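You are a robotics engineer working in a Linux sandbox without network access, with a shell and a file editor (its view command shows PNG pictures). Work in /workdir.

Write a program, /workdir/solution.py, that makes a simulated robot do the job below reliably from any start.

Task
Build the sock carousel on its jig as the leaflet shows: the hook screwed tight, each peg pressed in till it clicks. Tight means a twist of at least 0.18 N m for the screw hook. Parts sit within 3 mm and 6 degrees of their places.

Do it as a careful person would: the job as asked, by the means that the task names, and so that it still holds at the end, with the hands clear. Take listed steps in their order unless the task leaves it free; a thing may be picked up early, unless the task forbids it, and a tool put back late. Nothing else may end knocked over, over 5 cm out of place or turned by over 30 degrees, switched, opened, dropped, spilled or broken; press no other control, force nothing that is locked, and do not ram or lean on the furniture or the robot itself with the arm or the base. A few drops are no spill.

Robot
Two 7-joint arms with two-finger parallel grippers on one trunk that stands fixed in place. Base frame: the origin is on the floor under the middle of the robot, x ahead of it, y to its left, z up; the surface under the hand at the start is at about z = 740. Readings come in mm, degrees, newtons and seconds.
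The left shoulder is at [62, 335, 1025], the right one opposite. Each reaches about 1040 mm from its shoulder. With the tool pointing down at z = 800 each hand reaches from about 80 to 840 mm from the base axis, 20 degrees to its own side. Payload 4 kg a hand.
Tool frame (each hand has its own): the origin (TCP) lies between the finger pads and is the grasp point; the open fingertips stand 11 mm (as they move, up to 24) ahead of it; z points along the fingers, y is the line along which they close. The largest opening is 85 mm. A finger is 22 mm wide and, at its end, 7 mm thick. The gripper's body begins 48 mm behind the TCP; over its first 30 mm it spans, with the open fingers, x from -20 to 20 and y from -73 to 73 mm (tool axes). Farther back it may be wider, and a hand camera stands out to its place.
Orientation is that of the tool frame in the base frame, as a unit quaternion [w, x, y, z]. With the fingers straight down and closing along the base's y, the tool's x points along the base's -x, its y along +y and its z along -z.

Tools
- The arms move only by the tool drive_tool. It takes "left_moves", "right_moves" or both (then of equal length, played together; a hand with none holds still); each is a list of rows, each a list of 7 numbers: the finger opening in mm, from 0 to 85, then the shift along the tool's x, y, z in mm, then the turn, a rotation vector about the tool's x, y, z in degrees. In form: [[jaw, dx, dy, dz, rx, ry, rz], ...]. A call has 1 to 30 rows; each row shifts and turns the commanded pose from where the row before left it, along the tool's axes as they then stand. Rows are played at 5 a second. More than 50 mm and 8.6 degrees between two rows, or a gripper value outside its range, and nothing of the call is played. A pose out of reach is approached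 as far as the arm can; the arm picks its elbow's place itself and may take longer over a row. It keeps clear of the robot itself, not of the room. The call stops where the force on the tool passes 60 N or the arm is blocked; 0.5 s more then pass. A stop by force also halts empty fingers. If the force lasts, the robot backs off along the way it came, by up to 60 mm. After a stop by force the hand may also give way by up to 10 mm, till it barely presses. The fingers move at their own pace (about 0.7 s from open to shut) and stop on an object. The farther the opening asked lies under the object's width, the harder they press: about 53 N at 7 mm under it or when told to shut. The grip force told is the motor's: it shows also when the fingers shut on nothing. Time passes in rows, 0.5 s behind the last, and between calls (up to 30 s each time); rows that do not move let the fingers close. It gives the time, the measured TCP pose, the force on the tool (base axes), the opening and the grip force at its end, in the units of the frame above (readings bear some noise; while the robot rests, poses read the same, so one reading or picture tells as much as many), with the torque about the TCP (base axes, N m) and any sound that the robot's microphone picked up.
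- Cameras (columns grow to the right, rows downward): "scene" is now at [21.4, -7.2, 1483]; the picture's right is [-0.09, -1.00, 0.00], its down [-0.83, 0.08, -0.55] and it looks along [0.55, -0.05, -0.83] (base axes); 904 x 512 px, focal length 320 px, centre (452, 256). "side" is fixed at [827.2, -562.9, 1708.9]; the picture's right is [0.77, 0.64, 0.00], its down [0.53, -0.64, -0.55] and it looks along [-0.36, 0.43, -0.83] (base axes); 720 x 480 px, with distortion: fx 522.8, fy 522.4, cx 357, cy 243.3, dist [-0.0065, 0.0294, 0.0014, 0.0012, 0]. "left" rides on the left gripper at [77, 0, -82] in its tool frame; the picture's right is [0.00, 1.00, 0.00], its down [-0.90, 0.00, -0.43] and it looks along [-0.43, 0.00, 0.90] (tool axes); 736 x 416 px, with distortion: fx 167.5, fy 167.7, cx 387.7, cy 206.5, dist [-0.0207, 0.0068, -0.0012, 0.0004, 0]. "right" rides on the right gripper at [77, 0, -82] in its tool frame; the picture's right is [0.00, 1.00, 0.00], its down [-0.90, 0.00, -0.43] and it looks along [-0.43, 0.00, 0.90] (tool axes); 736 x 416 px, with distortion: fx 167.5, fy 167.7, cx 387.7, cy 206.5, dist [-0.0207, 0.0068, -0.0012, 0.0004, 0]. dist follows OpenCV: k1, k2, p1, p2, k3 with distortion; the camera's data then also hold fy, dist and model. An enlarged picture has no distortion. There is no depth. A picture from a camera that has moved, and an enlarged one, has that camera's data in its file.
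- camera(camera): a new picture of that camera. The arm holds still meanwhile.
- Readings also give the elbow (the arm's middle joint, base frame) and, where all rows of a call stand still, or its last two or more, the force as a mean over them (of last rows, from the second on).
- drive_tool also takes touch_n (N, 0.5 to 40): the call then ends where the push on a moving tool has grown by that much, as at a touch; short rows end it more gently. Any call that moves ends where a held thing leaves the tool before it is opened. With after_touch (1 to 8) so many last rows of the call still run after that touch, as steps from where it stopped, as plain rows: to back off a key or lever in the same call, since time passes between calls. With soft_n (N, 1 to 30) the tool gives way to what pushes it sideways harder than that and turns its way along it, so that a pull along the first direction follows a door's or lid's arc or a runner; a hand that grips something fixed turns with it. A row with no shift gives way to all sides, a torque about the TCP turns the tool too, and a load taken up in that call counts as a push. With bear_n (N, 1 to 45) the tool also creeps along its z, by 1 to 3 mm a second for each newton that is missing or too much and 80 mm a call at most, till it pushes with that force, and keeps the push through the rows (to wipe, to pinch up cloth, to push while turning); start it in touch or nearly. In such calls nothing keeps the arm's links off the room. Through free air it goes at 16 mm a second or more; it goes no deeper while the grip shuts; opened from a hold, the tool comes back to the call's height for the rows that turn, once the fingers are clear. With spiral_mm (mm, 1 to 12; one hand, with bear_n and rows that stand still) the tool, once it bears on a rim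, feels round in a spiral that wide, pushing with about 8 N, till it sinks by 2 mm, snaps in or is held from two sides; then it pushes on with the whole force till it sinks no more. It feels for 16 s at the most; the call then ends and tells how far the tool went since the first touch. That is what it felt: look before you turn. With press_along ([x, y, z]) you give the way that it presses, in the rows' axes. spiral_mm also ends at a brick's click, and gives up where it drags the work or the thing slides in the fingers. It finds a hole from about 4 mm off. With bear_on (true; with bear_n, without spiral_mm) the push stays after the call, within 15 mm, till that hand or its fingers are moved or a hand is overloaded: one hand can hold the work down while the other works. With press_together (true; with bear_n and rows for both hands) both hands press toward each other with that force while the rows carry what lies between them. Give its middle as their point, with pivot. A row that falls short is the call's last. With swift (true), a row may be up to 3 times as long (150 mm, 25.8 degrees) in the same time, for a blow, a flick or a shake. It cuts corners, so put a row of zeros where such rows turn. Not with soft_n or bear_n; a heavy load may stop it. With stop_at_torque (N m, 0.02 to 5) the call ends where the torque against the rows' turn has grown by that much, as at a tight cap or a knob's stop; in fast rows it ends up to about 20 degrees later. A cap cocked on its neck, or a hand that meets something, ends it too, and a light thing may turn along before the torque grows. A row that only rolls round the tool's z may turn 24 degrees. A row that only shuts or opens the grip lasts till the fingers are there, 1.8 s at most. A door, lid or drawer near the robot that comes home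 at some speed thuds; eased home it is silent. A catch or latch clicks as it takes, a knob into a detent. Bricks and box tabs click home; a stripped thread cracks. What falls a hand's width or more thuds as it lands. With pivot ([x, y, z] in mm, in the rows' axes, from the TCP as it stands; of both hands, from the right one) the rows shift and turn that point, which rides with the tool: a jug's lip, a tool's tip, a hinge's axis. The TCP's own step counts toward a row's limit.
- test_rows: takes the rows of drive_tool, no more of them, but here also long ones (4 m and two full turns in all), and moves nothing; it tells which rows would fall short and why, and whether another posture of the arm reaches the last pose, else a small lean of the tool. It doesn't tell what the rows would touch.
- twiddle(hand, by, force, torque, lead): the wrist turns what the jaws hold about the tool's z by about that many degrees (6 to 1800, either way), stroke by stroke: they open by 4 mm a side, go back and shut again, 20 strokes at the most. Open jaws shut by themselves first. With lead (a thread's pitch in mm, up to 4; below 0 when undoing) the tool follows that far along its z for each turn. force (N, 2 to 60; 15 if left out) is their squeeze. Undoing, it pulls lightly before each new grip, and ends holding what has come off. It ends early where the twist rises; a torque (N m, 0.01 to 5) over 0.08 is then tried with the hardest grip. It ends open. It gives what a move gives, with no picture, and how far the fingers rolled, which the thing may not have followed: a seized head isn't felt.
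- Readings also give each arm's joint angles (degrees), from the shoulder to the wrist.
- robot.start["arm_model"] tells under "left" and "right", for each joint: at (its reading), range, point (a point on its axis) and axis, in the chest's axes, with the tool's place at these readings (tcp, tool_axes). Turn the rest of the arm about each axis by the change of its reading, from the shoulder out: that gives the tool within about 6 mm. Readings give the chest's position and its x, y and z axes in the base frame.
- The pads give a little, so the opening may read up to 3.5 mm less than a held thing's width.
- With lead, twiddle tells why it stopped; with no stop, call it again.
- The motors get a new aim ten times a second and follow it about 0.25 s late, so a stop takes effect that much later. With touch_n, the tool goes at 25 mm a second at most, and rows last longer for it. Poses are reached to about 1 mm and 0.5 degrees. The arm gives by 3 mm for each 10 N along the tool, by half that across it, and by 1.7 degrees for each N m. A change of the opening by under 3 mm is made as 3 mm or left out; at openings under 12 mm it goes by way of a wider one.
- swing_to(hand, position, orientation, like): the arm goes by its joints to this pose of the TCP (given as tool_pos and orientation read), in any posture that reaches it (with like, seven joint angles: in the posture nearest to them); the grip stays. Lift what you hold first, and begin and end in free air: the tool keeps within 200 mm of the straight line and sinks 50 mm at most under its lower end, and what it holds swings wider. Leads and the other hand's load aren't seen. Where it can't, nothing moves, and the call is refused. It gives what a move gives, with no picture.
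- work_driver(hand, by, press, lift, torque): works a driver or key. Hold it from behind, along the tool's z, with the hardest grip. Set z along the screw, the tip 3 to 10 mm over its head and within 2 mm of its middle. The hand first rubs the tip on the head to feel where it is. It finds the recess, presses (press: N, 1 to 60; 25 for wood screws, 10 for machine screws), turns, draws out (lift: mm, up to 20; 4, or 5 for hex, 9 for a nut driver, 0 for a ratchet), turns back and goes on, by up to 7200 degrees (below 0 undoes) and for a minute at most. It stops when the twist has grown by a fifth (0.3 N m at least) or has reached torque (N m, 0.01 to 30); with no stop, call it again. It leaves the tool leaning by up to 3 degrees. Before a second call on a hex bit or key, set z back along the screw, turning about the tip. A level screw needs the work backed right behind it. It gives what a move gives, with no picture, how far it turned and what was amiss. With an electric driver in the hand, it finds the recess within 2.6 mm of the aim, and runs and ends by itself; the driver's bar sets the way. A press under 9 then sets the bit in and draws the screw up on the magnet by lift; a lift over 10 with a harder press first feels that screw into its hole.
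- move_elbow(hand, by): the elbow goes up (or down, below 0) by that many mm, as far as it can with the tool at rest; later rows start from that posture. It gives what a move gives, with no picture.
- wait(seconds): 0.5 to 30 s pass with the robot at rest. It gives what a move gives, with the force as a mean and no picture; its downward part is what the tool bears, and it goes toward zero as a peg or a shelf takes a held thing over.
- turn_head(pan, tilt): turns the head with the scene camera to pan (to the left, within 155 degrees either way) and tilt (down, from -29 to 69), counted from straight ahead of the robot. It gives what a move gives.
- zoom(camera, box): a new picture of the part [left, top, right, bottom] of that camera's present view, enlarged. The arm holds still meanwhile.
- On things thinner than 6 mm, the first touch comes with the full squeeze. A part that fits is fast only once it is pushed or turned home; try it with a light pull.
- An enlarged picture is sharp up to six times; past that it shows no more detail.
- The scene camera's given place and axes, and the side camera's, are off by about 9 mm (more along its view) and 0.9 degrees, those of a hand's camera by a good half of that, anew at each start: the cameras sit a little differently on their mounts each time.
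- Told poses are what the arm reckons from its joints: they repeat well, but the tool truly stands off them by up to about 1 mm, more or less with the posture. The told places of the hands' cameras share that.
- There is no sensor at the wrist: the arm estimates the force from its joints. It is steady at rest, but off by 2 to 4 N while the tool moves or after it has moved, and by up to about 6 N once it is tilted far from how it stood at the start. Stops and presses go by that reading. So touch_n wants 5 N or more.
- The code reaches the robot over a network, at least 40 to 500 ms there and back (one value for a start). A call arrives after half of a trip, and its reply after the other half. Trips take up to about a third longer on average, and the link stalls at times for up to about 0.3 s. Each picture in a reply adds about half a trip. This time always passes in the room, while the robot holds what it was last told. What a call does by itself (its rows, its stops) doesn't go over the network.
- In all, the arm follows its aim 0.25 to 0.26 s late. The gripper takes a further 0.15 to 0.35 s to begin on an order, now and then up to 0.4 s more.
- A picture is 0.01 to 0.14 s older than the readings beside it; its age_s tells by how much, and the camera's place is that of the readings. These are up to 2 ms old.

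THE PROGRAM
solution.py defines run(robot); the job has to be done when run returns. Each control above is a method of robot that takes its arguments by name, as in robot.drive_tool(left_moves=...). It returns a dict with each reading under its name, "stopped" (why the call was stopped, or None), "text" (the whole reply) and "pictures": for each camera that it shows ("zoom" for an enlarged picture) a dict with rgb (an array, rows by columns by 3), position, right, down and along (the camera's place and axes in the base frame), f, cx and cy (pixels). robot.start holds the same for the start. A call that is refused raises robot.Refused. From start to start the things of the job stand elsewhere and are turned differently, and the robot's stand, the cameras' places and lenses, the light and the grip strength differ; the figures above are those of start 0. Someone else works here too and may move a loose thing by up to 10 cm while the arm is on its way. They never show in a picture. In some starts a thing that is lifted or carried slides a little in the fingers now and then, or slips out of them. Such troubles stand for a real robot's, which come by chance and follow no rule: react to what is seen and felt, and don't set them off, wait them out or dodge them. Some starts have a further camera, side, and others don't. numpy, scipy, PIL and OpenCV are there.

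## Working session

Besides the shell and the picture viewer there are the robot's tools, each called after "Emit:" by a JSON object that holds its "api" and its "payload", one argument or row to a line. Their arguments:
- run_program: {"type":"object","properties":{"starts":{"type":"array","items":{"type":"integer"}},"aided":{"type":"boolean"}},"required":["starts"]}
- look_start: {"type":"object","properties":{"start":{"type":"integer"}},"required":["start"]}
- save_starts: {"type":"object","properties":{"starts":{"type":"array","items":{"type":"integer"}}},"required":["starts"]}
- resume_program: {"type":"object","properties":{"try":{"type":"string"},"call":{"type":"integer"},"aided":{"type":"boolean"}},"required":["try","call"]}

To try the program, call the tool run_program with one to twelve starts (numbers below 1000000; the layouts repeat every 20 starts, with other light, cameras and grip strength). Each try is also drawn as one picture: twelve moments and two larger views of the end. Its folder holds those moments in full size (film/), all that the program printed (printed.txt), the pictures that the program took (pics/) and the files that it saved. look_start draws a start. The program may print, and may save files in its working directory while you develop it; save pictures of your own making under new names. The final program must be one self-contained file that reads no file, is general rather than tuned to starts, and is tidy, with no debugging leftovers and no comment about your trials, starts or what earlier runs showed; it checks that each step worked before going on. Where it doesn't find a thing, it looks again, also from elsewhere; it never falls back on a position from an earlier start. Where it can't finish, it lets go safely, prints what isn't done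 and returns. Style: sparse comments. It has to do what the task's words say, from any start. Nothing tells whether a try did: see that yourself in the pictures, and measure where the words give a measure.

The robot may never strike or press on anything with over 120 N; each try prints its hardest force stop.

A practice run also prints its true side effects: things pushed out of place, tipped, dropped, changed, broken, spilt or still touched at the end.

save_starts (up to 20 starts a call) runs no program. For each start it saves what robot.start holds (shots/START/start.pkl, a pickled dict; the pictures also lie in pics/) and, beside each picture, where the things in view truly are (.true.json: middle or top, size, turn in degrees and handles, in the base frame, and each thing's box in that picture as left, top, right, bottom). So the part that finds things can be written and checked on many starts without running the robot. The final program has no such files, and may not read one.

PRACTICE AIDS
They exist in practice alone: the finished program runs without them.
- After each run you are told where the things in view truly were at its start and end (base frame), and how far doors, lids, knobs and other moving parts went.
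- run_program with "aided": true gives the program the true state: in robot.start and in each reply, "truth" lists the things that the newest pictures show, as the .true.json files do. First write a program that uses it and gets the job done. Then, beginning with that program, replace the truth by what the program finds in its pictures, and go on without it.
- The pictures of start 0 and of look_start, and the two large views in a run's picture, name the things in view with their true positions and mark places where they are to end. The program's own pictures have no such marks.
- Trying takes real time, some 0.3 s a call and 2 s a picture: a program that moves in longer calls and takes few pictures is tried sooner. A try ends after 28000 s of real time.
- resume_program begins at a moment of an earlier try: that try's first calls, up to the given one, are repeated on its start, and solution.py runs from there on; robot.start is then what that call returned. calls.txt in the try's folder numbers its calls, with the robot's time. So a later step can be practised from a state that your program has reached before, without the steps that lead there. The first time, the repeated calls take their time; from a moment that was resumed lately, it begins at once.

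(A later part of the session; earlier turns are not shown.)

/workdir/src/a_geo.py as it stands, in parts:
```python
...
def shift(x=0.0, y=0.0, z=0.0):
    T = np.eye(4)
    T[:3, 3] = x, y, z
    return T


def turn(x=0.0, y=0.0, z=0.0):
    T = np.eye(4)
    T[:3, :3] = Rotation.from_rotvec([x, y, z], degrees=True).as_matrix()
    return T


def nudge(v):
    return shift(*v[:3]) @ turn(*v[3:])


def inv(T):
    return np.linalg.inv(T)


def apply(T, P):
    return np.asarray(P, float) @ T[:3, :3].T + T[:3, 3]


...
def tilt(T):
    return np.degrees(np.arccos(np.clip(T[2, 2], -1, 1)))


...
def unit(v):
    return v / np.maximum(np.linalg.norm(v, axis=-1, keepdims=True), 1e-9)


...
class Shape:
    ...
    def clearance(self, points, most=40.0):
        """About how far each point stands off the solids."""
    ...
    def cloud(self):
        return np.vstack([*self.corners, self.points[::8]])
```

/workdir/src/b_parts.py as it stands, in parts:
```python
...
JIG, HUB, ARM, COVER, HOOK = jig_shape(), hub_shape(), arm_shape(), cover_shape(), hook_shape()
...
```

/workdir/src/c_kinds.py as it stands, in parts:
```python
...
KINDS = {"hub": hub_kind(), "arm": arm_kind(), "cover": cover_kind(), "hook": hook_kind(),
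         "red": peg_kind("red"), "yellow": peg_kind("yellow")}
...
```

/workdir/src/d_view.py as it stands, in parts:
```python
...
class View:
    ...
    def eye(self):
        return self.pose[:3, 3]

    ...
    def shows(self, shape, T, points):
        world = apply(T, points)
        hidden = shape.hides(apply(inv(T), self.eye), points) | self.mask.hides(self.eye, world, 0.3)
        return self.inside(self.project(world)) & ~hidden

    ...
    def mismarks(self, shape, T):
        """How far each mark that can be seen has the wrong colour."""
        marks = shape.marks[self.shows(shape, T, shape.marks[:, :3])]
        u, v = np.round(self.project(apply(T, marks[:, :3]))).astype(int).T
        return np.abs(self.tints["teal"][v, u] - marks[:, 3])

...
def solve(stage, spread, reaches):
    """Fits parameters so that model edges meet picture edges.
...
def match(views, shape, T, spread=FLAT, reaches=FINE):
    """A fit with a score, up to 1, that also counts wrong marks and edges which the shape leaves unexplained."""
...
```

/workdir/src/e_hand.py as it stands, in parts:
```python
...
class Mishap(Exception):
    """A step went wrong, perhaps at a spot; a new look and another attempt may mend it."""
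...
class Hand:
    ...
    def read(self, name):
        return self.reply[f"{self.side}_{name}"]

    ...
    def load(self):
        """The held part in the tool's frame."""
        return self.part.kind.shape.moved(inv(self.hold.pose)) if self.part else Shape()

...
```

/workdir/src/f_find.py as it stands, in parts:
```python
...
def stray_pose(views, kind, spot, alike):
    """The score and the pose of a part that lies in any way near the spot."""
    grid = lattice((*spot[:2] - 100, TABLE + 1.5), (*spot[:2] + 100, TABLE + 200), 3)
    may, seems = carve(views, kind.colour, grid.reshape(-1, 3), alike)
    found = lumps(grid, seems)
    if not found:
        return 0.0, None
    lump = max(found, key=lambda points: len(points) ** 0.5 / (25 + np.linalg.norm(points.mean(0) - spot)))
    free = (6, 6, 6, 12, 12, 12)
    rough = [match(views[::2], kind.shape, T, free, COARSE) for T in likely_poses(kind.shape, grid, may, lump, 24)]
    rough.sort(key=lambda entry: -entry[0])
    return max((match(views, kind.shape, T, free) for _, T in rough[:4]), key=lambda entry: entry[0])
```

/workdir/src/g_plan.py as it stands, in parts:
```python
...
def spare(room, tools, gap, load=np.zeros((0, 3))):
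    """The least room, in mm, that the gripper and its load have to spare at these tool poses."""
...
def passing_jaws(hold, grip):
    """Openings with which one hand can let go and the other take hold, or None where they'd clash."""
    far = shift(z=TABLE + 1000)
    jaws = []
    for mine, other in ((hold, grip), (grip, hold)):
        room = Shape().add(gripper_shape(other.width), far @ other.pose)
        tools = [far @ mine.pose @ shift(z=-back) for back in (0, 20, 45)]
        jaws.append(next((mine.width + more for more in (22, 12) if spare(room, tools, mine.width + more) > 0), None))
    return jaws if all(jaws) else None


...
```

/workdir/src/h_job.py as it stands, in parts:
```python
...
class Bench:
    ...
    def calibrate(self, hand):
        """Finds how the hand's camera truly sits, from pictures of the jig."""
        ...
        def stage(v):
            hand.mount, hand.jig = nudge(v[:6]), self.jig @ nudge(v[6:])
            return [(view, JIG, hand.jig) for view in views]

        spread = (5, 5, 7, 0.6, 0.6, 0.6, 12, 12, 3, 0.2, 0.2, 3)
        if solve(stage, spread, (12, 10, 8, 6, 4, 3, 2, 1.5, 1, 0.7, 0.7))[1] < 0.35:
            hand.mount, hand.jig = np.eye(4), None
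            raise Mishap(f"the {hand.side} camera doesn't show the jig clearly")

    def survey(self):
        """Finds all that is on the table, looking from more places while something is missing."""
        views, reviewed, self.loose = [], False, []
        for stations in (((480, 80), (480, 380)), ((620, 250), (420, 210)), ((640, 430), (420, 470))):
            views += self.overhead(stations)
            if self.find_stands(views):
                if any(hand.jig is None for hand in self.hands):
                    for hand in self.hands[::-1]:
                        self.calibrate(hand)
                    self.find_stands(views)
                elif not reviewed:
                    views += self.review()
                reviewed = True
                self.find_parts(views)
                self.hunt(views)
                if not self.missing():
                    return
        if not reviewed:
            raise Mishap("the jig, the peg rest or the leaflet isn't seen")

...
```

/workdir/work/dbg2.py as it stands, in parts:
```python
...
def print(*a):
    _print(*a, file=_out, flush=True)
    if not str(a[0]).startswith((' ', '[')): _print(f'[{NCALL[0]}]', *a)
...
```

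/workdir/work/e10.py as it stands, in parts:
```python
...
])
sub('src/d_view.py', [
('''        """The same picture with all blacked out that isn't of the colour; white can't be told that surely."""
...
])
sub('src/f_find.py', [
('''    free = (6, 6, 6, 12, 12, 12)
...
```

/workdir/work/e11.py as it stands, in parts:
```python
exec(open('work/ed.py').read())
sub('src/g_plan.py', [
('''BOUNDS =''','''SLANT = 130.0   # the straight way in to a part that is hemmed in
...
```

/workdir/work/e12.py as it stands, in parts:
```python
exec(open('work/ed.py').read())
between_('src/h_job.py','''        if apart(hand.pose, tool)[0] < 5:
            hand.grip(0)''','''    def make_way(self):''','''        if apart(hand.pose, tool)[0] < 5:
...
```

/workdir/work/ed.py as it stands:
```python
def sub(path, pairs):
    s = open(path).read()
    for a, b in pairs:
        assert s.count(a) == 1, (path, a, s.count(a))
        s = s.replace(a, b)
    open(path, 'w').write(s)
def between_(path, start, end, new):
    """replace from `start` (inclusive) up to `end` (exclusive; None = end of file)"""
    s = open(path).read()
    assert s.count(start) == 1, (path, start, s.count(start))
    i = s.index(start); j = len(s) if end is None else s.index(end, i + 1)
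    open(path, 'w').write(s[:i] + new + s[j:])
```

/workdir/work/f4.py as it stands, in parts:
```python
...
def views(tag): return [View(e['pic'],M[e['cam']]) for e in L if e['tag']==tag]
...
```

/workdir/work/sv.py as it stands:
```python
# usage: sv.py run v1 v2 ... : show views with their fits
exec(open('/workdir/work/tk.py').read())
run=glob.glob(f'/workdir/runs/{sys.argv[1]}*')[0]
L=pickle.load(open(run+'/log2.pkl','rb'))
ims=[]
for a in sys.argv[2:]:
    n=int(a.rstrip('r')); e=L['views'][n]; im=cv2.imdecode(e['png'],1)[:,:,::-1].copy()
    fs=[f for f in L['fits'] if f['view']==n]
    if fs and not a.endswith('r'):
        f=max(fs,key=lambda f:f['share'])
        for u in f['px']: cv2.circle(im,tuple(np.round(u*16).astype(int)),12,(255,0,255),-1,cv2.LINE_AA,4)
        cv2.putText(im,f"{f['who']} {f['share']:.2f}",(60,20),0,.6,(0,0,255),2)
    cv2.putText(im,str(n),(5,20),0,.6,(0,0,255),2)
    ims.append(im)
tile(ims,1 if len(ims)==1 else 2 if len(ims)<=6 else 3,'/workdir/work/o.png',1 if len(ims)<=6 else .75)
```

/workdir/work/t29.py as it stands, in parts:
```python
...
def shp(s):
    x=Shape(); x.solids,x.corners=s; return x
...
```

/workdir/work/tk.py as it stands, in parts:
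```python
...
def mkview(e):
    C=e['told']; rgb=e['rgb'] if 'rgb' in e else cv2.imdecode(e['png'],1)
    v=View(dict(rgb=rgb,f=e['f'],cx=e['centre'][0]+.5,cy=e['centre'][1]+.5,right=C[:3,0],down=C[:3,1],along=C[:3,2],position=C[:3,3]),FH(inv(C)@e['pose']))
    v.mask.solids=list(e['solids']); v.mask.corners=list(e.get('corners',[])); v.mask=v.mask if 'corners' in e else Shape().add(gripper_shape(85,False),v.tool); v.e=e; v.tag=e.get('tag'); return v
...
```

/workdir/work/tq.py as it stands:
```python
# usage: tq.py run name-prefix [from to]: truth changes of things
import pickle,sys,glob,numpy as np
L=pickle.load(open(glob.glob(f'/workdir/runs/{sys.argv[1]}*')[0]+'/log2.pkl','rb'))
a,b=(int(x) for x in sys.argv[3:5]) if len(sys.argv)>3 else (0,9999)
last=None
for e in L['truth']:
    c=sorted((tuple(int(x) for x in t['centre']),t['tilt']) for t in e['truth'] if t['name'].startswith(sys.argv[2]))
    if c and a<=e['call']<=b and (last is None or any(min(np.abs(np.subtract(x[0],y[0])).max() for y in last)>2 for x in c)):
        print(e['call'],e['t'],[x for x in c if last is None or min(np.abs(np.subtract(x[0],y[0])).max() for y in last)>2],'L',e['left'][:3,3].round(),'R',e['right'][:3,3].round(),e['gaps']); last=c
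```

```bash
cd /workdir; python - <<'E'
exec(open('work/ed.py').read())
sub('src/h_job.py',[
("""            hand.mount, hand.jig = nudge(v[:6]), self.jig @ nudge(v[6:])
            return [(view, JIG, hand.jig) for view in views]

        spread = (5, 5, 7, 0.6, 0.6, 0.6, 12, 12, 3, 0.2, 0.2, 3)
        if solve(stage, spread, (12, 10, 8, 6, 4, 3, 2, 1.5, 1, 0.7, 0.7))[1] < 0.35:
            hand.mount, hand.jig = np.eye(4), None
            raise Mishap(f"the {hand.side} camera doesn't show the jig clearly")
""","""            hand.mount, hand.jig = shift(z=depth) @ nudge(v[:6]), self.jig @ nudge(v[6:])
            return [(view, JIG, hand.jig) for view in views]

        spread = (5, 5, 7, 0.6, 0.6, 0.6, 12, 12, 3, 0.2, 0.2, 3)
        for depth in (0, 12, -12):
            if solve(stage, spread, (24, 20, 16, 14, 12, 10, 8, 6, 4, 3, 2, 1.5, 1, 0.7, 0.7))[1] > 0.4:
                return
        hand.mount, hand.jig = np.eye(4), None
        raise Mishap(f"the {hand.side} camera doesn't show the jig clearly")
"""),
("""                    for hand in self.hands[::-1]:
                        self.calibrate(hand)
""","""                    for hand in self.hands[::-1]:
                        if hand.jig is None:
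                            self.calibrate(hand)
""")])
E
cat work/tk.py; timeout 550 python work/t33.py wide
```

```text
import sys,glob,pickle,json,os
for f in sorted(glob.glob('/workdir/src/[a-y]_*.py')): exec(compile(open(f).read(),f,'exec'))
np.set_printoptions(precision=2, suppress=True, linewidth=200)
def draw(view,items,sc=1.0,reach=None):
    im=cv2.resize(view.rgb[:,:,::-1],None,fx=sc,fy=sc,interpolation=cv2.INTER_CUBIC).copy()
    for shape,T in items:
        p,t=view.visible(shape,T)
        for u in view.project(apply(T,p)):
            cv2.circle(im,tuple(np.round(((u+.5)*sc-.5)*16).astype(int)),12,(255,0,255),-1,cv2.LINE_AA,4)
    return im
def tile(ims,cols,out,sc=1):
    H=max(i.shape[0] for i in ims);W=max(i.shape[1] for i in ims)
    rows=(len(ims)+cols-1)//cols
    M=np.zeros((rows*H,cols*W,3),np.uint8)
    for k,i in enumerate(ims): M[k//cols*H:k//cols*H+i.shape[0],k%cols*W:k%cols*W+i.shape[1]]=i
    if sc!=1: M=cv2.resize(M,None,fx=sc,fy=sc,interpolation=cv2.INTER_AREA)
    cv2.imwrite(out,M)
def ps(T): return f"{T[:3,3]} rv{rotvec(T)}"
def fitdims(build,dims,free,stage,nv,spread,reaches):
    """stage(v)-> list of (view,T); joint fit of dims"""
    dims=dict(dims); v=np.zeros(nv); spread=np.r_[spread,np.full(len(free),3.)]
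    for reach in reaches:
        sh=build(**dims); pairs=[]
        for view,T in stage(v):
            idx,p,t=view.visible(sh,T)
            pairs.append((idx,apply(inv(T),view.eye),*view.find_edges(apply(T,p),t@T[:3,:3].T,reach)))
        weight=np.concatenate([p[-1] for p in pairs])
        def mis(u,s): return np.concatenate([((view.project(apply(T,s.edges(eye)[0][idx]))-px)*n).sum(1) for (view,T),(idx,eye,px,n,_) in zip(stage(u),pairs)])
        m=mis(v,sh); J=[(mis(v+.01*e,sh)-m)/.01 for e in np.eye(nv)]
        for k in free:
            for eps in (1e-4,-1e-4):
                s2=build(**{**dims,k:dims[k]+eps})
                if len(s2.points)==len(sh.points) and len(s2.cores)==len(sh.cores): break
            J.append((mis(v,s2)-m)/eps)
        J=np.stack(J,1); left=m
        for soft in (reach,reach/2,reach/4,reach/4):
            w=weight/(1+(left/soft)**2)**2/.25
            st=-np.linalg.solve(J.T@(J*w[:,None])+np.diag(spread**-2.),J.T@(w*m)+np.r_[v,np.zeros(len(free))]/spread**2); left=m+J@st
        v=v+st[:nv]
        for k,x in zip(free,st[nv:]): dims[k]+=x
    stage(v)
    print('median miss',np.median(np.abs(left[weight>.3])),'share',np.mean((weight>.15)&(np.abs(left)<.4)))
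    print({k:round(float(x),2) for k,x in dims.items()})
    return v,dims
class FH:
    def __init__(self,mount=np.eye(4)): self.mount=mount
def mkview(e):
    C=e['told']; rgb=e['rgb'] if 'rgb' in e else cv2.imdecode(e['png'],1)
    v=View(dict(rgb=rgb,f=e['f'],cx=e['centre'][0]+.5,cy=e['centre'][1]+.5,right=C[:3,0],down=C[:3,1],along=C[:3,2],position=C[:3,3]),FH(inv(C)@e['pose']))
    v.mask.solids=list(e['solids']); v.mask.corners=list(e.get('corners',[])); v.mask=v.mask if 'corners' in e else Shape().add(gripper_shape(85,False),v.tool); v.e=e; v.tag=e.get('tag'); return v
def load(path): return [mkview(e) for e in pickle.load(open(path,'rb'))]
wide 72 ok 1.0 share ok [0.47 0.54 0.67] share bad [] []
```

```bash
cd /workdir; awk '/^\[52[0-9]\]/,/^\[571\]/' runs/034_start32/trace.txt | cut -c1-220 | head -40; echo ======; awk '/^\[1[4-5][0-9]\]/,/^\[232\]/' runs/034_start44/trace.txt | cut -c1-220 | head -60; echo =====;  awk '/^\[8[4-5][0-9]\]/,/^\[886\]/' runs/034_start23/trace.txt | cut -c1-220 | head -40
```

```text
[523] t809.5 grasp 
    v137 sight [ 0.27 -0.18  0.  ] rv[ 0.    0.   -0.03] 0.85 x 0.94
    v137 sight [-0.07  0.15  0.  ] rv[0.   0.   0.01] 0.62 x 0.68
    v137 sight [ 0.28 -0.19  0.  ] rv[ 0.    0.   -0.03] 0.83 x 0.92
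    v137 sight [-0.07  0.16  0.  ] rv[0. 0. 0.] 0.70 x 0.63
    v138 sight [0.3  0.19 0.  ] rv[ 0.    0.   -0.05] 0.72 x 0.88
    v138 sight [ 1.17 -0.33  0.  ] rv[0.   0.   0.22] 0.61 x 0.58
    pick left arm [429.1 516.3 767.7] gap 20.0 lean 0 posture [412.  28. -26.]
    v139 check_held [ 0.94 -0.07 -1.35] rv[ 0.06 -0.03  0.  ] 0.89 x 0.90
[534] t823.0 insert left arm#1 
    v140 check_held [-0.23 -0.02  0.46] rv[ 0.05 -0.11 -0.07] 0.95 x 0.89
      [543] t838.6 left [467.8 204.7 849.6] F[-0.3, 0.2, 2.6] gap 20 heard None  touch
    miss [0.53 0.15 1.35] F [-0.3  0.2  2.6] posture [446.  43.  63.]
    v142 inspect [0.06 0.27 0.92] rv[ 2.06 -0.01  0.01] 0.91 x 0.98
[546] t841.2 grasp 
    v143 sight [2.03 1.98 0.  ] rv[0.   0.   0.12] 0.62 x 0.72
    v143 sight [-1.79 -1.97  0.  ] rv[0.   0.   0.14] 0.80 x 0.93
    v143 sight [2.03 1.97 0.  ] rv[0.   0.   0.13] 0.72 x 0.68
    v143 sight [-1.79 -1.97  0.  ] rv[0.   0.   0.14] 0.93 x 0.93
    v144 sight [-0.06  0.08  0.  ] rv[ 0.    0.   -0.01] 0.78 x 0.94
    v144 sight [ 0.14 -0.07  0.  ] rv[ 0.    0.   -0.03] 0.62 x 0.71
    v144 sight [-0.06  0.08  0.  ] rv[ 0.    0.   -0.01] 0.89 x 0.94
    v144 sight [ 0.14 -0.07  0.  ] rv[ 0.    0.   -0.03] 0.72 x 0.67
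    v145 sight [-0.12  0.03  0.  ] rv[-0.   -0.   -0.07] 0.90 x 0.92
    v145 sight [ 0.14 -0.06  0.  ] rv[-0.   -0.   -0.05] 0.72 x 0.70
    pick right arm [ 553.1 -252.4  767.2] gap 20.0 lean 0 posture [500.  39.  21.]
    v146 check_held [-0.48 -0.11  0.02] rv[ 0.04 -0.84  0.03] 0.94 x 0.91
[560] t870.2 pass_on right arm#2
      TRUTH [562] right carousel arm in hand [-0.08 -0.6  21.3 ] -> [-2.13  0.41 21.98] at [395.0, -148.0, 941.0] tilt 90 gap 20.0
    v147 check_held [0.05 0.14 0.12] rv[-0.09  0.06 -0.02] 0.84 x 0.90
    v148 pass_on [1.15 1.86 0.47] rv[-0.87 -0.03 -0.06] 0.87 x 0.93
Trying again: the left hand can't take the arm.
[579] t910.8 survey 
[593] t926.0 review 
      TRUTH [595] right carousel arm in hand [-2.13  0.41 21.98] -> [-0.2  -0.17 23.6 ] at [429.0, -480.0, 996.0] tilt 180 gap 20.0
    v153 review [-0.   -0.24 -0.46] rv[-0.24  0.02 -0.03] 0.76 x 0.96
    v153 review [-1.    0.18 -0.63] rv[-1.56 -0.67  0.29] 0.07 x 0.58
    v153 review [-1.45  0.2   0.42] rv[-0.51 -1.75 -0.1 ] 0.08 x 0.55
    v153 review [-2.09 -0.74 -1.2 ] rv[ 0.42 -0.55 -1.38] 0.07 x 0.46
    DD.............
======
=====
```

```bash
cd /workdir; ls runs/034_start32; sed -n 560,573p runs/034_start32/calls.txt | cut -c1-330; python - <<'E'
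import pickle,numpy as np
np.set_printoptions(precision=1,suppress=True,linewidth=200)
for r,a,b in (('32',561,572),('44',173,185),('23',872,886)):
    L=pickle.load(open(f'runs/034_start{r}/log2.pkl','rb'))
    print(r)
    for e in L['truth']:
        if a<=e['call']<=b: print(e['call'],e['t'],e['left'][:3,3],e['left'][:3,2],e['right'][:3,3],e['right'][:3,2],e['gaps'])
E
```

```text
calls.txt
film
film.png
log2.pkl
pics
printed.txt
solution.py
trace.txt
560 870.4 s zoom
561 874.0 s test_rows
562 877.4 s drive_tool
563 877.7 s test_rows
564 881.7 s drive_tool
565 882.0 s zoom
566 882.3 s zoom
567 883.5 s drive_tool
568 886.6 s drive_tool
569 892.3 s drive_tool
570 893.6 s drive_tool
571 894.7 s drive_tool
572 898.2 s drive_tool
573 899.3 s drive_tool
32
562 877.4 [ 431.4  478.5 1020. ] [-0.  0. -1.] [ 396.9 -170.   941.4] [0. 1. 0.] (42.0, 20.0)
564 881.7 [399.7 -58.3 939.4] [-0. -1. -0.] [ 396.9 -169.5  941.1] [0. 1. 0.] (42.0, 20.0)
567 883.5 [402.9 -65.7 943.3] [ 0. -1. -0.] [ 396.9 -169.5  941.1] [0. 1. 0.] (42.0, 20.0)
568 886.6 [ 402.8 -125.3  942.4] [ 0. -1. -0.] [ 396.9 -169.6  941.1] [0. 1. 0.] (42.0, 20.0)
569 892.3 [ 402.9 -125.4  941.9] [ 0. -1. -0.] [ 396.9 -169.6  941.2] [0. 1. 0.] (32.5, 20.0)
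570 893.6 [ 402.9 -125.4  942. ] [ 0. -1. -0.] [ 396.9 -169.6  941.1] [0. 1. 0.] (41.5, 20.0)
571 894.7 [ 402.9 -125.4  941.9] [ 0. -1. -0.] [ 396.9 -169.6  941.1] [0. 1. 0.] (41.5, 20.0)
572 898.2 [403.1 -55.5 942.9] [ 0. -1. -0.] [ 396.9 -169.6  941.1] [0. 1. 0.] (41.5, 20.0)
44
175 274.4 [402.5 -30.2 942. ] [ 0. -1. -0.] [ 430.2 -479.9 1020.3] [-0.  0. -1.] (20.0, 80.8)
177 278.7 [402.8 -29.7 941.8] [ 0. -1. -0.] [ 397.7 -140.7  935.5] [-0.  1. -0.] (20.0, 41.6)
180 280.4 [402.9 -29.7 941.7] [ 0. -1. -0.] [ 397.7 -132.4  933.7] [0. 1. 0.] (20.0, 41.6)
181 283.6 [402.8 -29.7 941.7] [ 0. -1. -0.] [397.7 -72.7 933.9] [0. 1. 0.] (20.0, 41.6)
182 285.3 [405.1 -25.6 941.2] [ 0. -1. -0.] [399.1 -76.1 933.7] [0. 1. 0.] (20.0, 0.0)
183 286.8 [402.7 -29.8 941.8] [ 0. -1. -0.] [398.3 -72.9 934.4] [0. 1. 0.] (20.0, 42.0)
184 287.9 [402.7 -29.8 941.8] [ 0. -1. -0.] [398.3 -72.9 934.4] [0. 1. 0.] (20.0, 42.0)
185 291.3 [402.7 -29.8 941.8] [ 0. -1. -0.] [ 398.4 -142.6  934.1] [0. 1. 0.] (20.0, 42.0)
23
874 1533.5 [ 430.3  479.4 1020.9] [-0.  0. -1.] [ 397.5 -276.3  889.2] [-0.3  0.7 -0.6] (85.3, 18.3)
876 1538.5 [ 423.5 -172.4  942.6] [-0.3 -0.7 -0.6] [ 397.7 -276.6  889.4] [-0.3  0.7 -0.6] (36.5, 18.3)
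879 1541.4 [ 420.1 -176.7  935.7] [-0.3 -0.8 -0.6] [ 397.7 -276.5  889.4] [-0.3  0.7 -0.6] (36.5, 18.0)
880 1542.2 [ 420.3 -177.1  936. ] [-0.3 -0.8 -0.6] [ 397.6 -276.5  889.5] [-0.3  0.7 -0.6] (36.5, 0.0)
881 1543.3 [ 420.3 -177.2  936. ] [-0.3 -0.8 -0.6] [ 397.7 -276.5  889.5] [-0.3  0.7 -0.6] (36.5, 0.0)
882 1544.6 [ 420.3 -177.1  935.9] [-0.3 -0.8 -0.6] [ 397.7 -276.5  889.5] [-0.3  0.7 -0.6] (36.5, 0.0)
883 1548.3 [ 438.8 -123.5  977.6] [-0.3 -0.8 -0.6] [ 397.7 -276.5  889.5] [-0.3  0.7 -0.6] (36.5, 0.0)
884 1549.6 [ 438.8 -123.8  977.2] [-0.3 -0.8 -0.6] [ 397.7 -276.5  889.5] [-0.3  0.7 -0.6] (36.5, 0.0)
885 1550.8 [ 438.7 -123.8  977.4] [-0.3 -0.8 -0.6] [ 397.7 -276.5  889.5] [-0.3  0.7 -0.6] (36.5, 0.0)
886 1552.1 [ 438.7 -123.8  977.3] [-0.3 -0.8 -0.6] [ 397.7 -276.5  889.5] [-0.3  0.7 -0.6] (36.5, 0.0)
```

```bash
cd /workdir; python - <<'E'
exec(open('work/ed.py').read())
sub('src/g_plan.py',[
("""        tools = [far @ mine.pose @ shift(z=-back) for back in (0, 20, 45)]
""","""        tools = [far @ mine.pose @ shift(z=-back) for back in (0, 20, 45)]
        if spare(room, tools[:1], mine.width) < 2:
            return None
""")])
E
grep -v "review" runs/034_start32/trace.txt | awk '/^\[9[0-9]\]/,/^\[30[0-9]\]/' | cut -c1-200 | head -60; python work/sv.py 034_start32 46 66
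```

```text
[93] t131.2 insert left arm#1 
SABOTAGE arm row 4/6 from [443.6 408.3 827.5]
      TRUTH [95] left carousel arm in hand [ 8.86 -0.7  21.49] -> [ 28.85 -88.97 113.57] at [425.0, 286.0, 761.0] tilt 87 gap 44.7
Trying again: the arm has slipped in or out of the left hand.
[103] t146.6 survey 
    D..............
  traces#0 teal [[431.0, 295.0, 763.0]]
  study#1 arm v38.. spot [431. 295. 763.] score 0.72 mid [424.93 285.4  760.47] tilt 86 true ([426.0, 286.0, 760.0], 86) 9s
    [('arm', 313, 302, 740, 0), ('hook', 534, -92, 754, 96), ('cover', 314, -354, 740, 0), ('arm', 437, 517, 740, 0), ('arm', 288, 461, 740, 0), ('arm', 420, 288, 760, 86)] yyrryryr missing []
[161] t219.5 grasp 
    v45 sight [0.46 0.23 0.61] rv[0.   0.   0.09] 0.96 x 1.00
    v45 sight [-3.54 -3.76  0.61] rv[0.   0.   0.09] 0.96 x 1.00
    v45 sight [-3.54  4.23  0.6 ] rv[0.   0.   0.09] 0.96 x 1.00
    v45 sight [ 4.46 -3.77  0.61] rv[0.   0.   0.09] 0.96 x 1.00
    v45 sight [4.46 4.23 0.6 ] rv[0.   0.   0.09] 0.96 x 1.00
    v46 sight [-0.24  0.38  0.51] rv[ 0.    0.   -0.15] 1.00 x 1.00
    v46 sight [-4.24 -3.62  0.51] rv[ 0.    0.   -0.15] 1.00 x 1.00
    v46 sight [-4.24  4.38  0.51] rv[ 0.    0.   -0.15] 1.00 x 1.00
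    v46 sight [ 3.76 -3.62  0.52] rv[ 0.    0.   -0.15] 1.00 x 1.00
    v46 sight [3.75 4.38 0.51] rv[ 0.    0.   -0.15] 1.00 x 1.00
Trying again: the arm isn't where it was.
[173] t249.3 survey 
    D..............
  traces#2 teal [[431.0, 296.0, 763.0]]
  study#3 arm v58.. spot [431. 296. 763.] score 0.64 mid [425.05 285.48 760.86] tilt 86 true ([426.0, 286.0, 760.0], 86) 13s
    [('arm', 313, 302, 740, 0), ('hook', 534, -92, 754, 96), ('cover', 314, -354, 740, 0), ('arm', 288, 461, 740, 0), ('arm', 437, 517, 740, 0), ('arm', 420, 289, 760, 86)] yyrryryr missing []
[231] t330.6 grasp 
    v65 sight [0.17 0.25 0.17] rv[ 0.  0. -0.] 0.98 x 1.00
    v65 sight [-3.83 -3.75  0.17] rv[ 0.  0. -0.] 0.98 x 1.00
    v65 sight [-3.83  4.24  0.17] rv[ 0.  0. -0.] 0.98 x 1.00
    v65 sight [ 4.17 -3.75  0.17] rv[ 0.  0. -0.] 0.98 x 1.00
    v65 sight [4.17 4.24 0.17] rv[ 0.  0. -0.] 0.98 x 1.00
    v66 sight [0.21 0.   0.12] rv[ 0.    0.   -0.05] 0.96 x 1.00
    v66 sight [-3.79 -4.    0.12] rv[ 0.    0.   -0.05] 0.96 x 1.00
    v66 sight [-3.79  4.    0.12] rv[ 0.    0.   -0.05] 0.96 x 1.00
    v66 sight [ 4.21 -4.    0.13] rv[ 0.    0.   -0.05] 0.96 x 1.00
    v66 sight [4.21 4.   0.12] rv[ 0.    0.   -0.05] 0.96 x 1.00
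Trying again: the arm isn't where it was.
[243] t364.5 survey 
    D..............
  traces#4 teal [[431.0, 296.0, 763.0]]
  study#5 arm v78.. spot [431. 296. 763.] score 0.71 mid [425.09 285.36 760.74] tilt 94 true ([426.0, 286.0, 760.0], 86) 12s
    [('arm', 331, 351, 740, 0), ('hook', 534, -92, 754, 96), ('arm', 437, 516, 740, 0), ('cover', 314, -354, 740, 0), ('arm', 288, 461, 740, 0), ('arm', 430, 282, 761, 94)] yyrryryr missing []
[301] t439.3 grasp 
```

View /workdir/work/o.png

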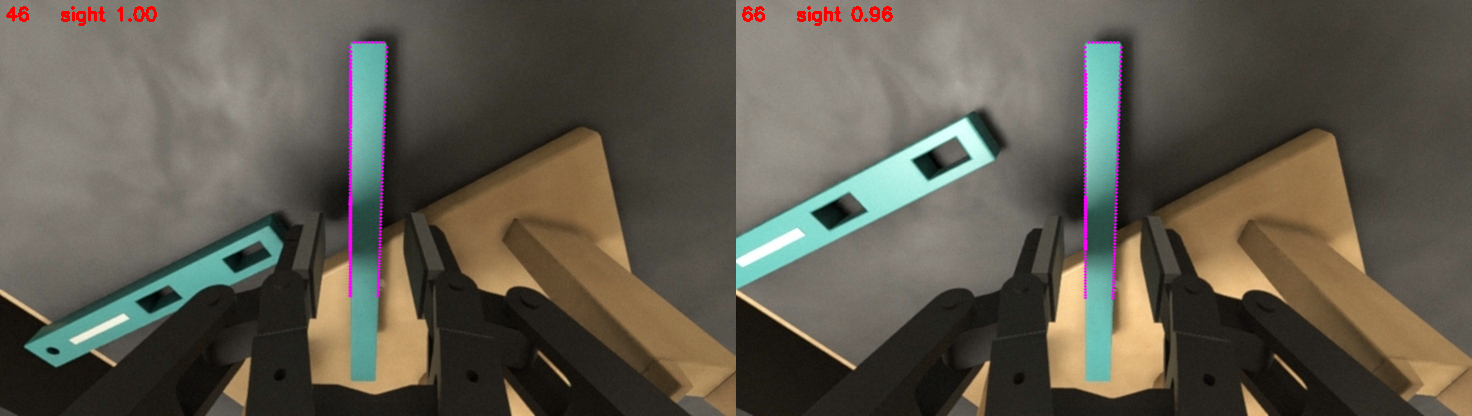

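```bash
cd /workdir; sed -n '/^class Shape/,$p' src/a_geo.py; cat work/t29.py
```

```text
class Shape:
    """Edges to be seen, tubes whose outline is seen, and convex solids that hide things.

    `detail` is the share of the real thing's edges that the shape holds. `marks` are points that tell
    the two sides of a teal thing apart, each followed by 1 where it is bare and 0 where it has a label.
    """

    def __init__(self, step=1.5, detail=0.85):
        self.step, self.detail = step, detail
        self.points, self.tangents = np.zeros((0, 3)), np.zeros((0, 3))
        self.cores, self.axes, self.radii = np.zeros((0, 3)), np.zeros((0, 3)), np.zeros(0)
        self.solids, self.corners, self.marks = [], [], np.zeros((0, 4))

    def _along(self, a, b):
        a, b = np.array(a, float), np.array(b, float)
        n = int(np.linalg.norm(b - a) / self.step + 0.37) + 1
        return a + np.outer((np.arange(n) + 1) / (n + 1), b - a), np.tile(unit(b - a), (n, 1))

    def _edge(self, points, tangents):
        self.points = np.vstack([self.points, points])
        self.tangents = np.vstack([self.tangents, tangents])

    def line(self, a, b):
        self._edge(*self._along(a, b))

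    def rectangle(self, x0, x1, y0, y1, z):
        corners = [(x0, y0, z), (x1, y0, z), (x1, y1, z), (x0, y1, z)]
        for k in range(4):
            self.line(corners[k - 1], corners[k])

    def arc(self, x, y, z, r, start=0.0, end=360.0):
        n = max(8, int(np.radians(end - start) * r / self.step + 0.37))
        a = np.radians(start + (end - start) * (np.arange(n) + 0.5) / n)
        c, s = np.cos(a), np.sin(a)
        self._edge(np.c_[x + r * c, y + r * s, z + 0 * a], np.c_[-s, c, 0 * a])

    def tube(self, a, b, r):
        cores, axes = self._along(a, b)
        self.cores = np.vstack([self.cores, cores])
        self.axes = np.vstack([self.axes, axes])
        self.radii = np.r_[self.radii, np.full(len(cores), r)]

    def prism(self, outline, z0, z1):
        a = np.array(outline, float)
        e = np.roll(a, -1, 0) - a
        n = unit(np.c_[e[:, 1], -e[:, 0], 0 * e[:, 0]])
        sides = np.c_[n, -(n[:, :2] * a).sum(1)]
        self.solids.append(np.vstack([sides, [0, 0, 1, -z1], [0, 0, -1, z0]]))
        self.corners.append(np.array([(x, y, z) for x, y in outline for z in (z0, z1)], float))

    def block(self, x0, x1, y0, y1, z0, z1):
        self.prism([(x0, y0), (x1, y0), (x1, y1), (x0, y1)], z0, z1)

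    def drum(self, x, y, r, z0, z1, sides=16):
        a = np.arange(sides) * 2 * np.pi / sides
        self.prism(np.c_[x + r * np.cos(a), y + r * np.sin(a)], z0, z1)

    def box(self, x0, x1, y0, y1, z0, z1, foot=True):
        self.block(x0, x1, y0, y1, z0, z1)
        self.rectangle(x0, x1, y0, y1, z1)
        if foot:
            self.rectangle(x0, x1, y0, y1, z0)
        for x in (x0, x1):
            for y in (y0, y1):
                self.line((x, y, z0), (x, y, z1))

    def cylinder(self, x, y, r, z0, z1, foot=True):
        self.drum(x, y, r, z0, z1, 24 if r > 10 else 8)
        self.arc(x, y, z1, r)
        if foot:
            self.arc(x, y, z0, r)
        self.tube((x, y, z0), (x, y, z1), r)

    def add(self, other, T=np.eye(4), edges=True):
        if edges:
            self._edge(apply(T, other.points), other.tangents @ T[:3, :3].T)
            self.cores = np.vstack([self.cores, apply(T, other.cores)])
            self.axes = np.vstack([self.axes, other.axes @ T[:3, :3].T])
            self.radii = np.r_[self.radii, other.radii]
            self.marks = np.vstack([self.marks, np.c_[apply(T, other.marks[:, :3]), other.marks[:, 3]]])
        back = inv(T)
        self.solids += [planes @ back for planes in other.solids]
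        self.corners += [apply(T, corners) for corners in other.corners]
        return self

    def moved(self, T):
        return Shape(detail=self.detail).add(self, T)

    def edges(self, eye):
        ray = eye - self.cores
        ray -= self.axes * (ray * self.axes).sum(1, keepdims=True)
        sine = (self.radii / np.maximum(np.linalg.norm(ray, axis=1), self.radii + 0.1))[:, None]
        ray = unit(ray)
        side = np.cross(self.axes, ray) * np.sqrt(1 - sine ** 2)
        r = self.radii[:, None]
        rims = [self.cores + r * (ray * sine + s * side) for s in (1, -1)]
        return np.vstack([self.points, *rims]), np.vstack([self.tangents, self.axes, self.axes])

    def depth(self, eye, rays, margin=0.0):
        """How far each ray, of unit length, goes before it meets a solid."""
        first = np.full(len(rays), np.inf)
        for planes, corners in zip(self.solids, self.corners):
            cone = unit(corners - eye)
            axis = unit(cone.sum(0))
            width = (cone @ axis).min()
            near = np.flatnonzero(rays @ axis > (width - 0.002 if width > 0 else -1))
            if len(near):
                rate = rays[near] @ planes[:, :3].T
                t = (margin - planes[:, :3] @ eye - planes[:, 3]) / np.where(np.abs(rate) < 1e-9, 1e-9, rate)
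                enter = np.where(rate < 0, t, 0).max(1)
                enter[enter >= np.where(rate >= 0, t, np.inf).min(1)] = np.inf
                first[near] = np.minimum(first[near], enter)
        return first

    def hides(self, eye, points, margin=-0.3):
        return self.depth(eye, unit(points - eye), margin) < np.linalg.norm(points - eye, axis=1)

    def outline(self, project, size):
        """The solids as a mask, given a projection of points to pixels."""
        mask = np.zeros(size[::-1], np.uint8)
        for corners in self.corners:
            pixels = np.clip(project(corners), -4000, 4000)
            cv2.fillConvexPoly(mask, cv2.convexHull(np.round(pixels * 8).astype(np.int32)), 1, cv2.LINE_8, 3)
        return mask

    def clearance(self, points, most=40.0):
        """About how far each point stands off the solids."""
        gaps = np.full(len(points), most)
        low, high = points.min(0) - most, points.max(0) + most
        for planes, corners in zip(self.solids, self.corners):
            if (corners.max(0) > low).all() and (corners.min(0) < high).all():
                gaps = np.minimum(gaps, (planes[:, :3] @ points.T + planes[:, 3:]).max(0))
        return gaps

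    @cached_property
    def cloud(self):
        return np.vstack([*self.corners, self.points[::8]])


exec(open('/workdir/work/tk.py').read())
from multiprocessing import Pool
def shp(s):
    x=Shape(); x.solids,x.corners=s; return x
J=[]
for run in sorted(glob.glob('runs/'+sys.argv[1]+'*')):
    L=pickle.load(open(run+'/log2.pkl','rb'))
    for i,s in enumerate(L['studies']):
        if s['what']=='stray' and (i<12): J.append((run,i,s,[L['views'][n] for n,_ in s['views']]))
NAMES = {'hub': 'carousel hub', 'arm': 'carousel arm', 'cover': 'hub cover', 'hook': 'screw hook', 'red': 'red', 'yellow': 'yellow'}
def one(j):
    run,i,s,es=j; views=[]
    for (n,m),e in zip(s['views'],es):
        v=mkview(e); v.mask=shp(m); views.append(v)
    k=KINDS[s['kind']]; sc,T=stray_pose(views,k,s['spot'],shp(s['alike']))
    tru=[x for e in es for x in e['truth'] or [] if x['name'].startswith(NAMES[s['kind']])]
    t=min(tru,key=lambda x:np.linalg.norm(s['spot']-x['centre']),default=None)
    mid=(k.shape.cloud.min(0)+k.shape.cloud.max(0))/2
    return run,i,s['kind'],'old %.2f new %.2f'%(s['r'][0],sc),T is not None and t and ((apply(T,mid)-t['centre']).round(1),round(tilt(T)),t['tilt'])
with Pool(2) as p:
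    for r in p.imap(one,J): print(*r,flush=True)
```

```bash
cd /workdir; python - <<'E'
exec(open('work/ed.py').read())
sub('src/d_view.py',[
('''        """How far each mark that can be seen has the wrong colour."""
        marks = shape.marks[self.shows(shape, T, shape.marks[:, :3])]
''','''        """How far each mark that faces the camera has the wrong colour."""
        points = shape.marks[:, :3]
        facing = shape.clearance(points + 10 * unit(apply(inv(T), self.eye) - points)) > 3
        marks = shape.marks[facing & self.shows(shape, T, points)]
''')])
E
cat > work/t34.py <<'E'
exec(open('/workdir/work/t29.py').read().split('def one')[0])
TW=[shift(z=6)@turn(*r)@shift(z=-6) for r in ((0,0,0),(180,0,0),(0,180,0),(0,0,180))]
def one(j):
    run,i,s,es=j; views=[]
    if s['kind']!='arm': return
    for (n,m),e in zip(s['views'],es):
        v=mkview(e); v.mask=shp(m); views.append(v)
    k=KINDS['arm']; sc,T=stray_pose(views,k,s['spot'],shp(s['alike']))
    if T is None: return
    return run,i,round(sc,2),round(tilt(T)),T[:3,0],[round(match(views,ARM,T@w,(6,6,6,12,12,12))[0],2) for w in TW]
with Pool(2) as p:
    for r in p.imap(one,J):
        if r: print(*r,flush=True)
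E
timeout 560 python work/t34.py 03
```

```text
Traceback (most recent call last):
  File "/workdir/work/t34.py", line 1, in <module>
    exec(open('/workdir/work/t29.py').read().split('def one')[0])
    ~~~~^^^^^^^^^^^^^^^^^^^^^^^^^^^^^^^^^^^^^^^^^^^^^^^^^^^^^^^^^
  File "<string>", line 7, in <module>
FileNotFoundError: [Errno 2] No such file or directory: 'runs/030_start0/log2.pkl'
```

```bash
cd /workdir; timeout 560 python work/t34.py '03[1-4]'
```

```text
Traceback (most recent call last):
  File "/workdir/work/t34.py", line 1, in <module>
    exec(open('/workdir/work/t29.py').read().split('def one')[0])
    ~~~~^^^^^^^^^^^^^^^^^^^^^^^^^^^^^^^^^^^^^^^^^^^^^^^^^^^^^^^^^
  File "<string>", line 8, in <module>
KeyError: 'studies'
```

```bash
cd /workdir; timeout 560 python work/t34.py '03[2-4]'
```

```text
runs/034_start32 1 0.81 86 [ 0.51  0.85 -0.13] [np.float64(0.81), np.float64(0.33), np.float64(0.54), np.float64(0.52)]
runs/034_start32 3 0.72 86 [ 0.51  0.85 -0.13] [np.float64(0.72), np.float64(0.28), np.float64(0.47), np.float64(0.46)]
runs/034_start32 5 0.82 86 [ 0.51  0.85 -0.12] [np.float64(0.82), np.float64(0.32), np.float64(0.54), np.float64(0.52)]
```

```bash
cd /workdir; python - <<'E'
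exec(open('work/ed.py').read())
sub('src/f_find.py',[
("""    return max((match(views, kind.shape, T, free) for _, T in rough[:4]), key=lambda entry: entry[0])
""","""    middle = shift(*(kind.shape.cloud.min(0) + kind.shape.cloud.max(0)) / 2)
    twins = [rough[0][1] @ middle @ turn(*half) @ inv(middle) for half in 180 * np.eye(3)]
    return max((match(views, kind.shape, T, free) for T in [T for _, T in rough[:4]] + twins),
               key=lambda entry: entry[0])
""")])
E
grep -v "review\|sight\|check_held" runs/034_start44/trace.txt | awk '/SABOTAGE red/,/^\[87[0-9]\]/' | cut -c1-230 | head -40; python work/tq.py 034_start44 red 660 800; echo; grep -v "review\|sight\|check_held" runs/034_start48/trace.txt | awk '/^\[34[0-9]\]/,/^\[48[0-9]\]/' | cut -c1-230 | head -40; python work/tq.py 034_start48 screw 340 800
```

```text
SABOTAGE red peg row 2/6 from [ 379.  -280.3  924.6]
      TRUTH [668] right red hanging peg in hand [ 0.28 -0.21 51.6 ] -> [ 87.93  90.66 124.8 ] at [476.0, -64.0, 811.0] tilt 0 gap 38.8
      [668] t1052.6 right [350.  -64.2 936.1] F[-0.6, -1.5, 0.5] gap 39 heard thud  None
Trying again: the red peg has slipped in or out of the right hand.
[677] t1067.5 survey 
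    DDDDDDDDD.D....
  traces#0 red [[372.0, -128.0, 760.0]]
  study#1 red peg v128.. spot [ 372. -128.  760.] score 0.79 mid [ 370.35 -134.26  752.63] tilt 75 true ([370.0, -134.0, 753.0], 75) 14s
    [('red peg', 369, -112, 759, 75)] yyyyr missing []
[737] t1146.6 grasp 
Trying again: no red peg is seen where a hand can get at it.
[742] t1174.6 survey 
    DDDDDDDDD.D....
  traces#2 red [[371.0, -128.0, 760.0]]
  study#3 red peg v146.. spot [ 371. -128.  760.] score 0.81 mid [ 370.3  -133.98  752.74] tilt 75 true ([370.0, -134.0, 753.0], 75) 24s
    [('red peg', 369, -112, 758, 75)] yyyyr missing []
[802] t1252.5 grasp 
Trying again: no red peg is seen where a hand can get at it.
[807] t1282.3 survey 
    DDDDDDDDD.D....
  traces#4 red [[372.0, -128.0, 761.0]]
  study#5 red peg v164.. spot [ 372. -128.  761.] score 0.82 mid [ 370.22 -134.06  752.91] tilt 75 true ([370.0, -134.0, 753.0], 75) 12s
    [('red peg', 369, -112, 759, 75)] yyyyr missing []
[867] t1358.2 grasp 
Trying again: no red peg is seen where a hand can get at it.
[872] t1390.3 survey 
661 1043.0 [((351, 63, 811), 0), ((380, -280, 787), 0), ((476, -64, 811), 0), ((477, 63, 811), 0)] L [ 430.  480. 1020.] R [ 379. -280.  891.] (0.0, 36.8)
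665 1050.0 [((379, -280, 873), 0)] L [ 430.  480. 1020.] R [ 379. -280.  925.] (0.0, 14.0)
668 1052.6 [((370, -134, 753), 75)] L [ 430.  480. 1020.] R [350. -64. 936.] (0.0, 38.8)

[343] t568.3 pass_on left hook#6
SABOTAGE hook row 2/19 from [ 403.2 -176.   841.2]
      TRUTH [345] left screw hook in hand [ 2.24 32.4  27.76] -> [  8.15 289.12 399.08] at [409.0, -207.0, 760.0] tilt 81 gap 43.9
      [345] t574.5 left [398.2 279.6 837.6] F[2.7, -0.2, 3.3] gap 44 heard thud  None
Trying again: the hook has slipped in or out of the left hand.
[353] t588.6 survey 
    DDDDDD.........
    [('hook', 449, -221, 754, 96)] yyrryryr missing []
[390] t640.7 grasp 
Trying again: no hook is seen where a hand can get at it.
[395] t661.4 survey 
    DDDDDD.........
    [('hook', 449, -222, 754, 96)] yyrryryr missing []
[432] t712.0 grasp 
Trying again: no hook is seen where a hand can get at it.
[441] t733.1 survey 
    DDDDDD.........
    [('hook', 449, -221, 754, 96)] yyrryryr missing []
[478] t782.7 grasp 
Trying again: no hook is seen where a hand can get at it.
[483] t802.3 survey 
341 566.4 [((374, -175, 751), 95)] L [ 404. -176.  782.] R [ 431. -479. 1020.] (18.8, 85.2)
342 568.3 [((373, -175, 811), 95)] L [ 403. -176.  841.] R [ 431. -479. 1020.] (18.8, 85.2)
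345 574.5 [((409, -207, 760), 81)] L [398. 280. 838.] R [ 431. -479. 1020.] (43.9, 85.2)
```

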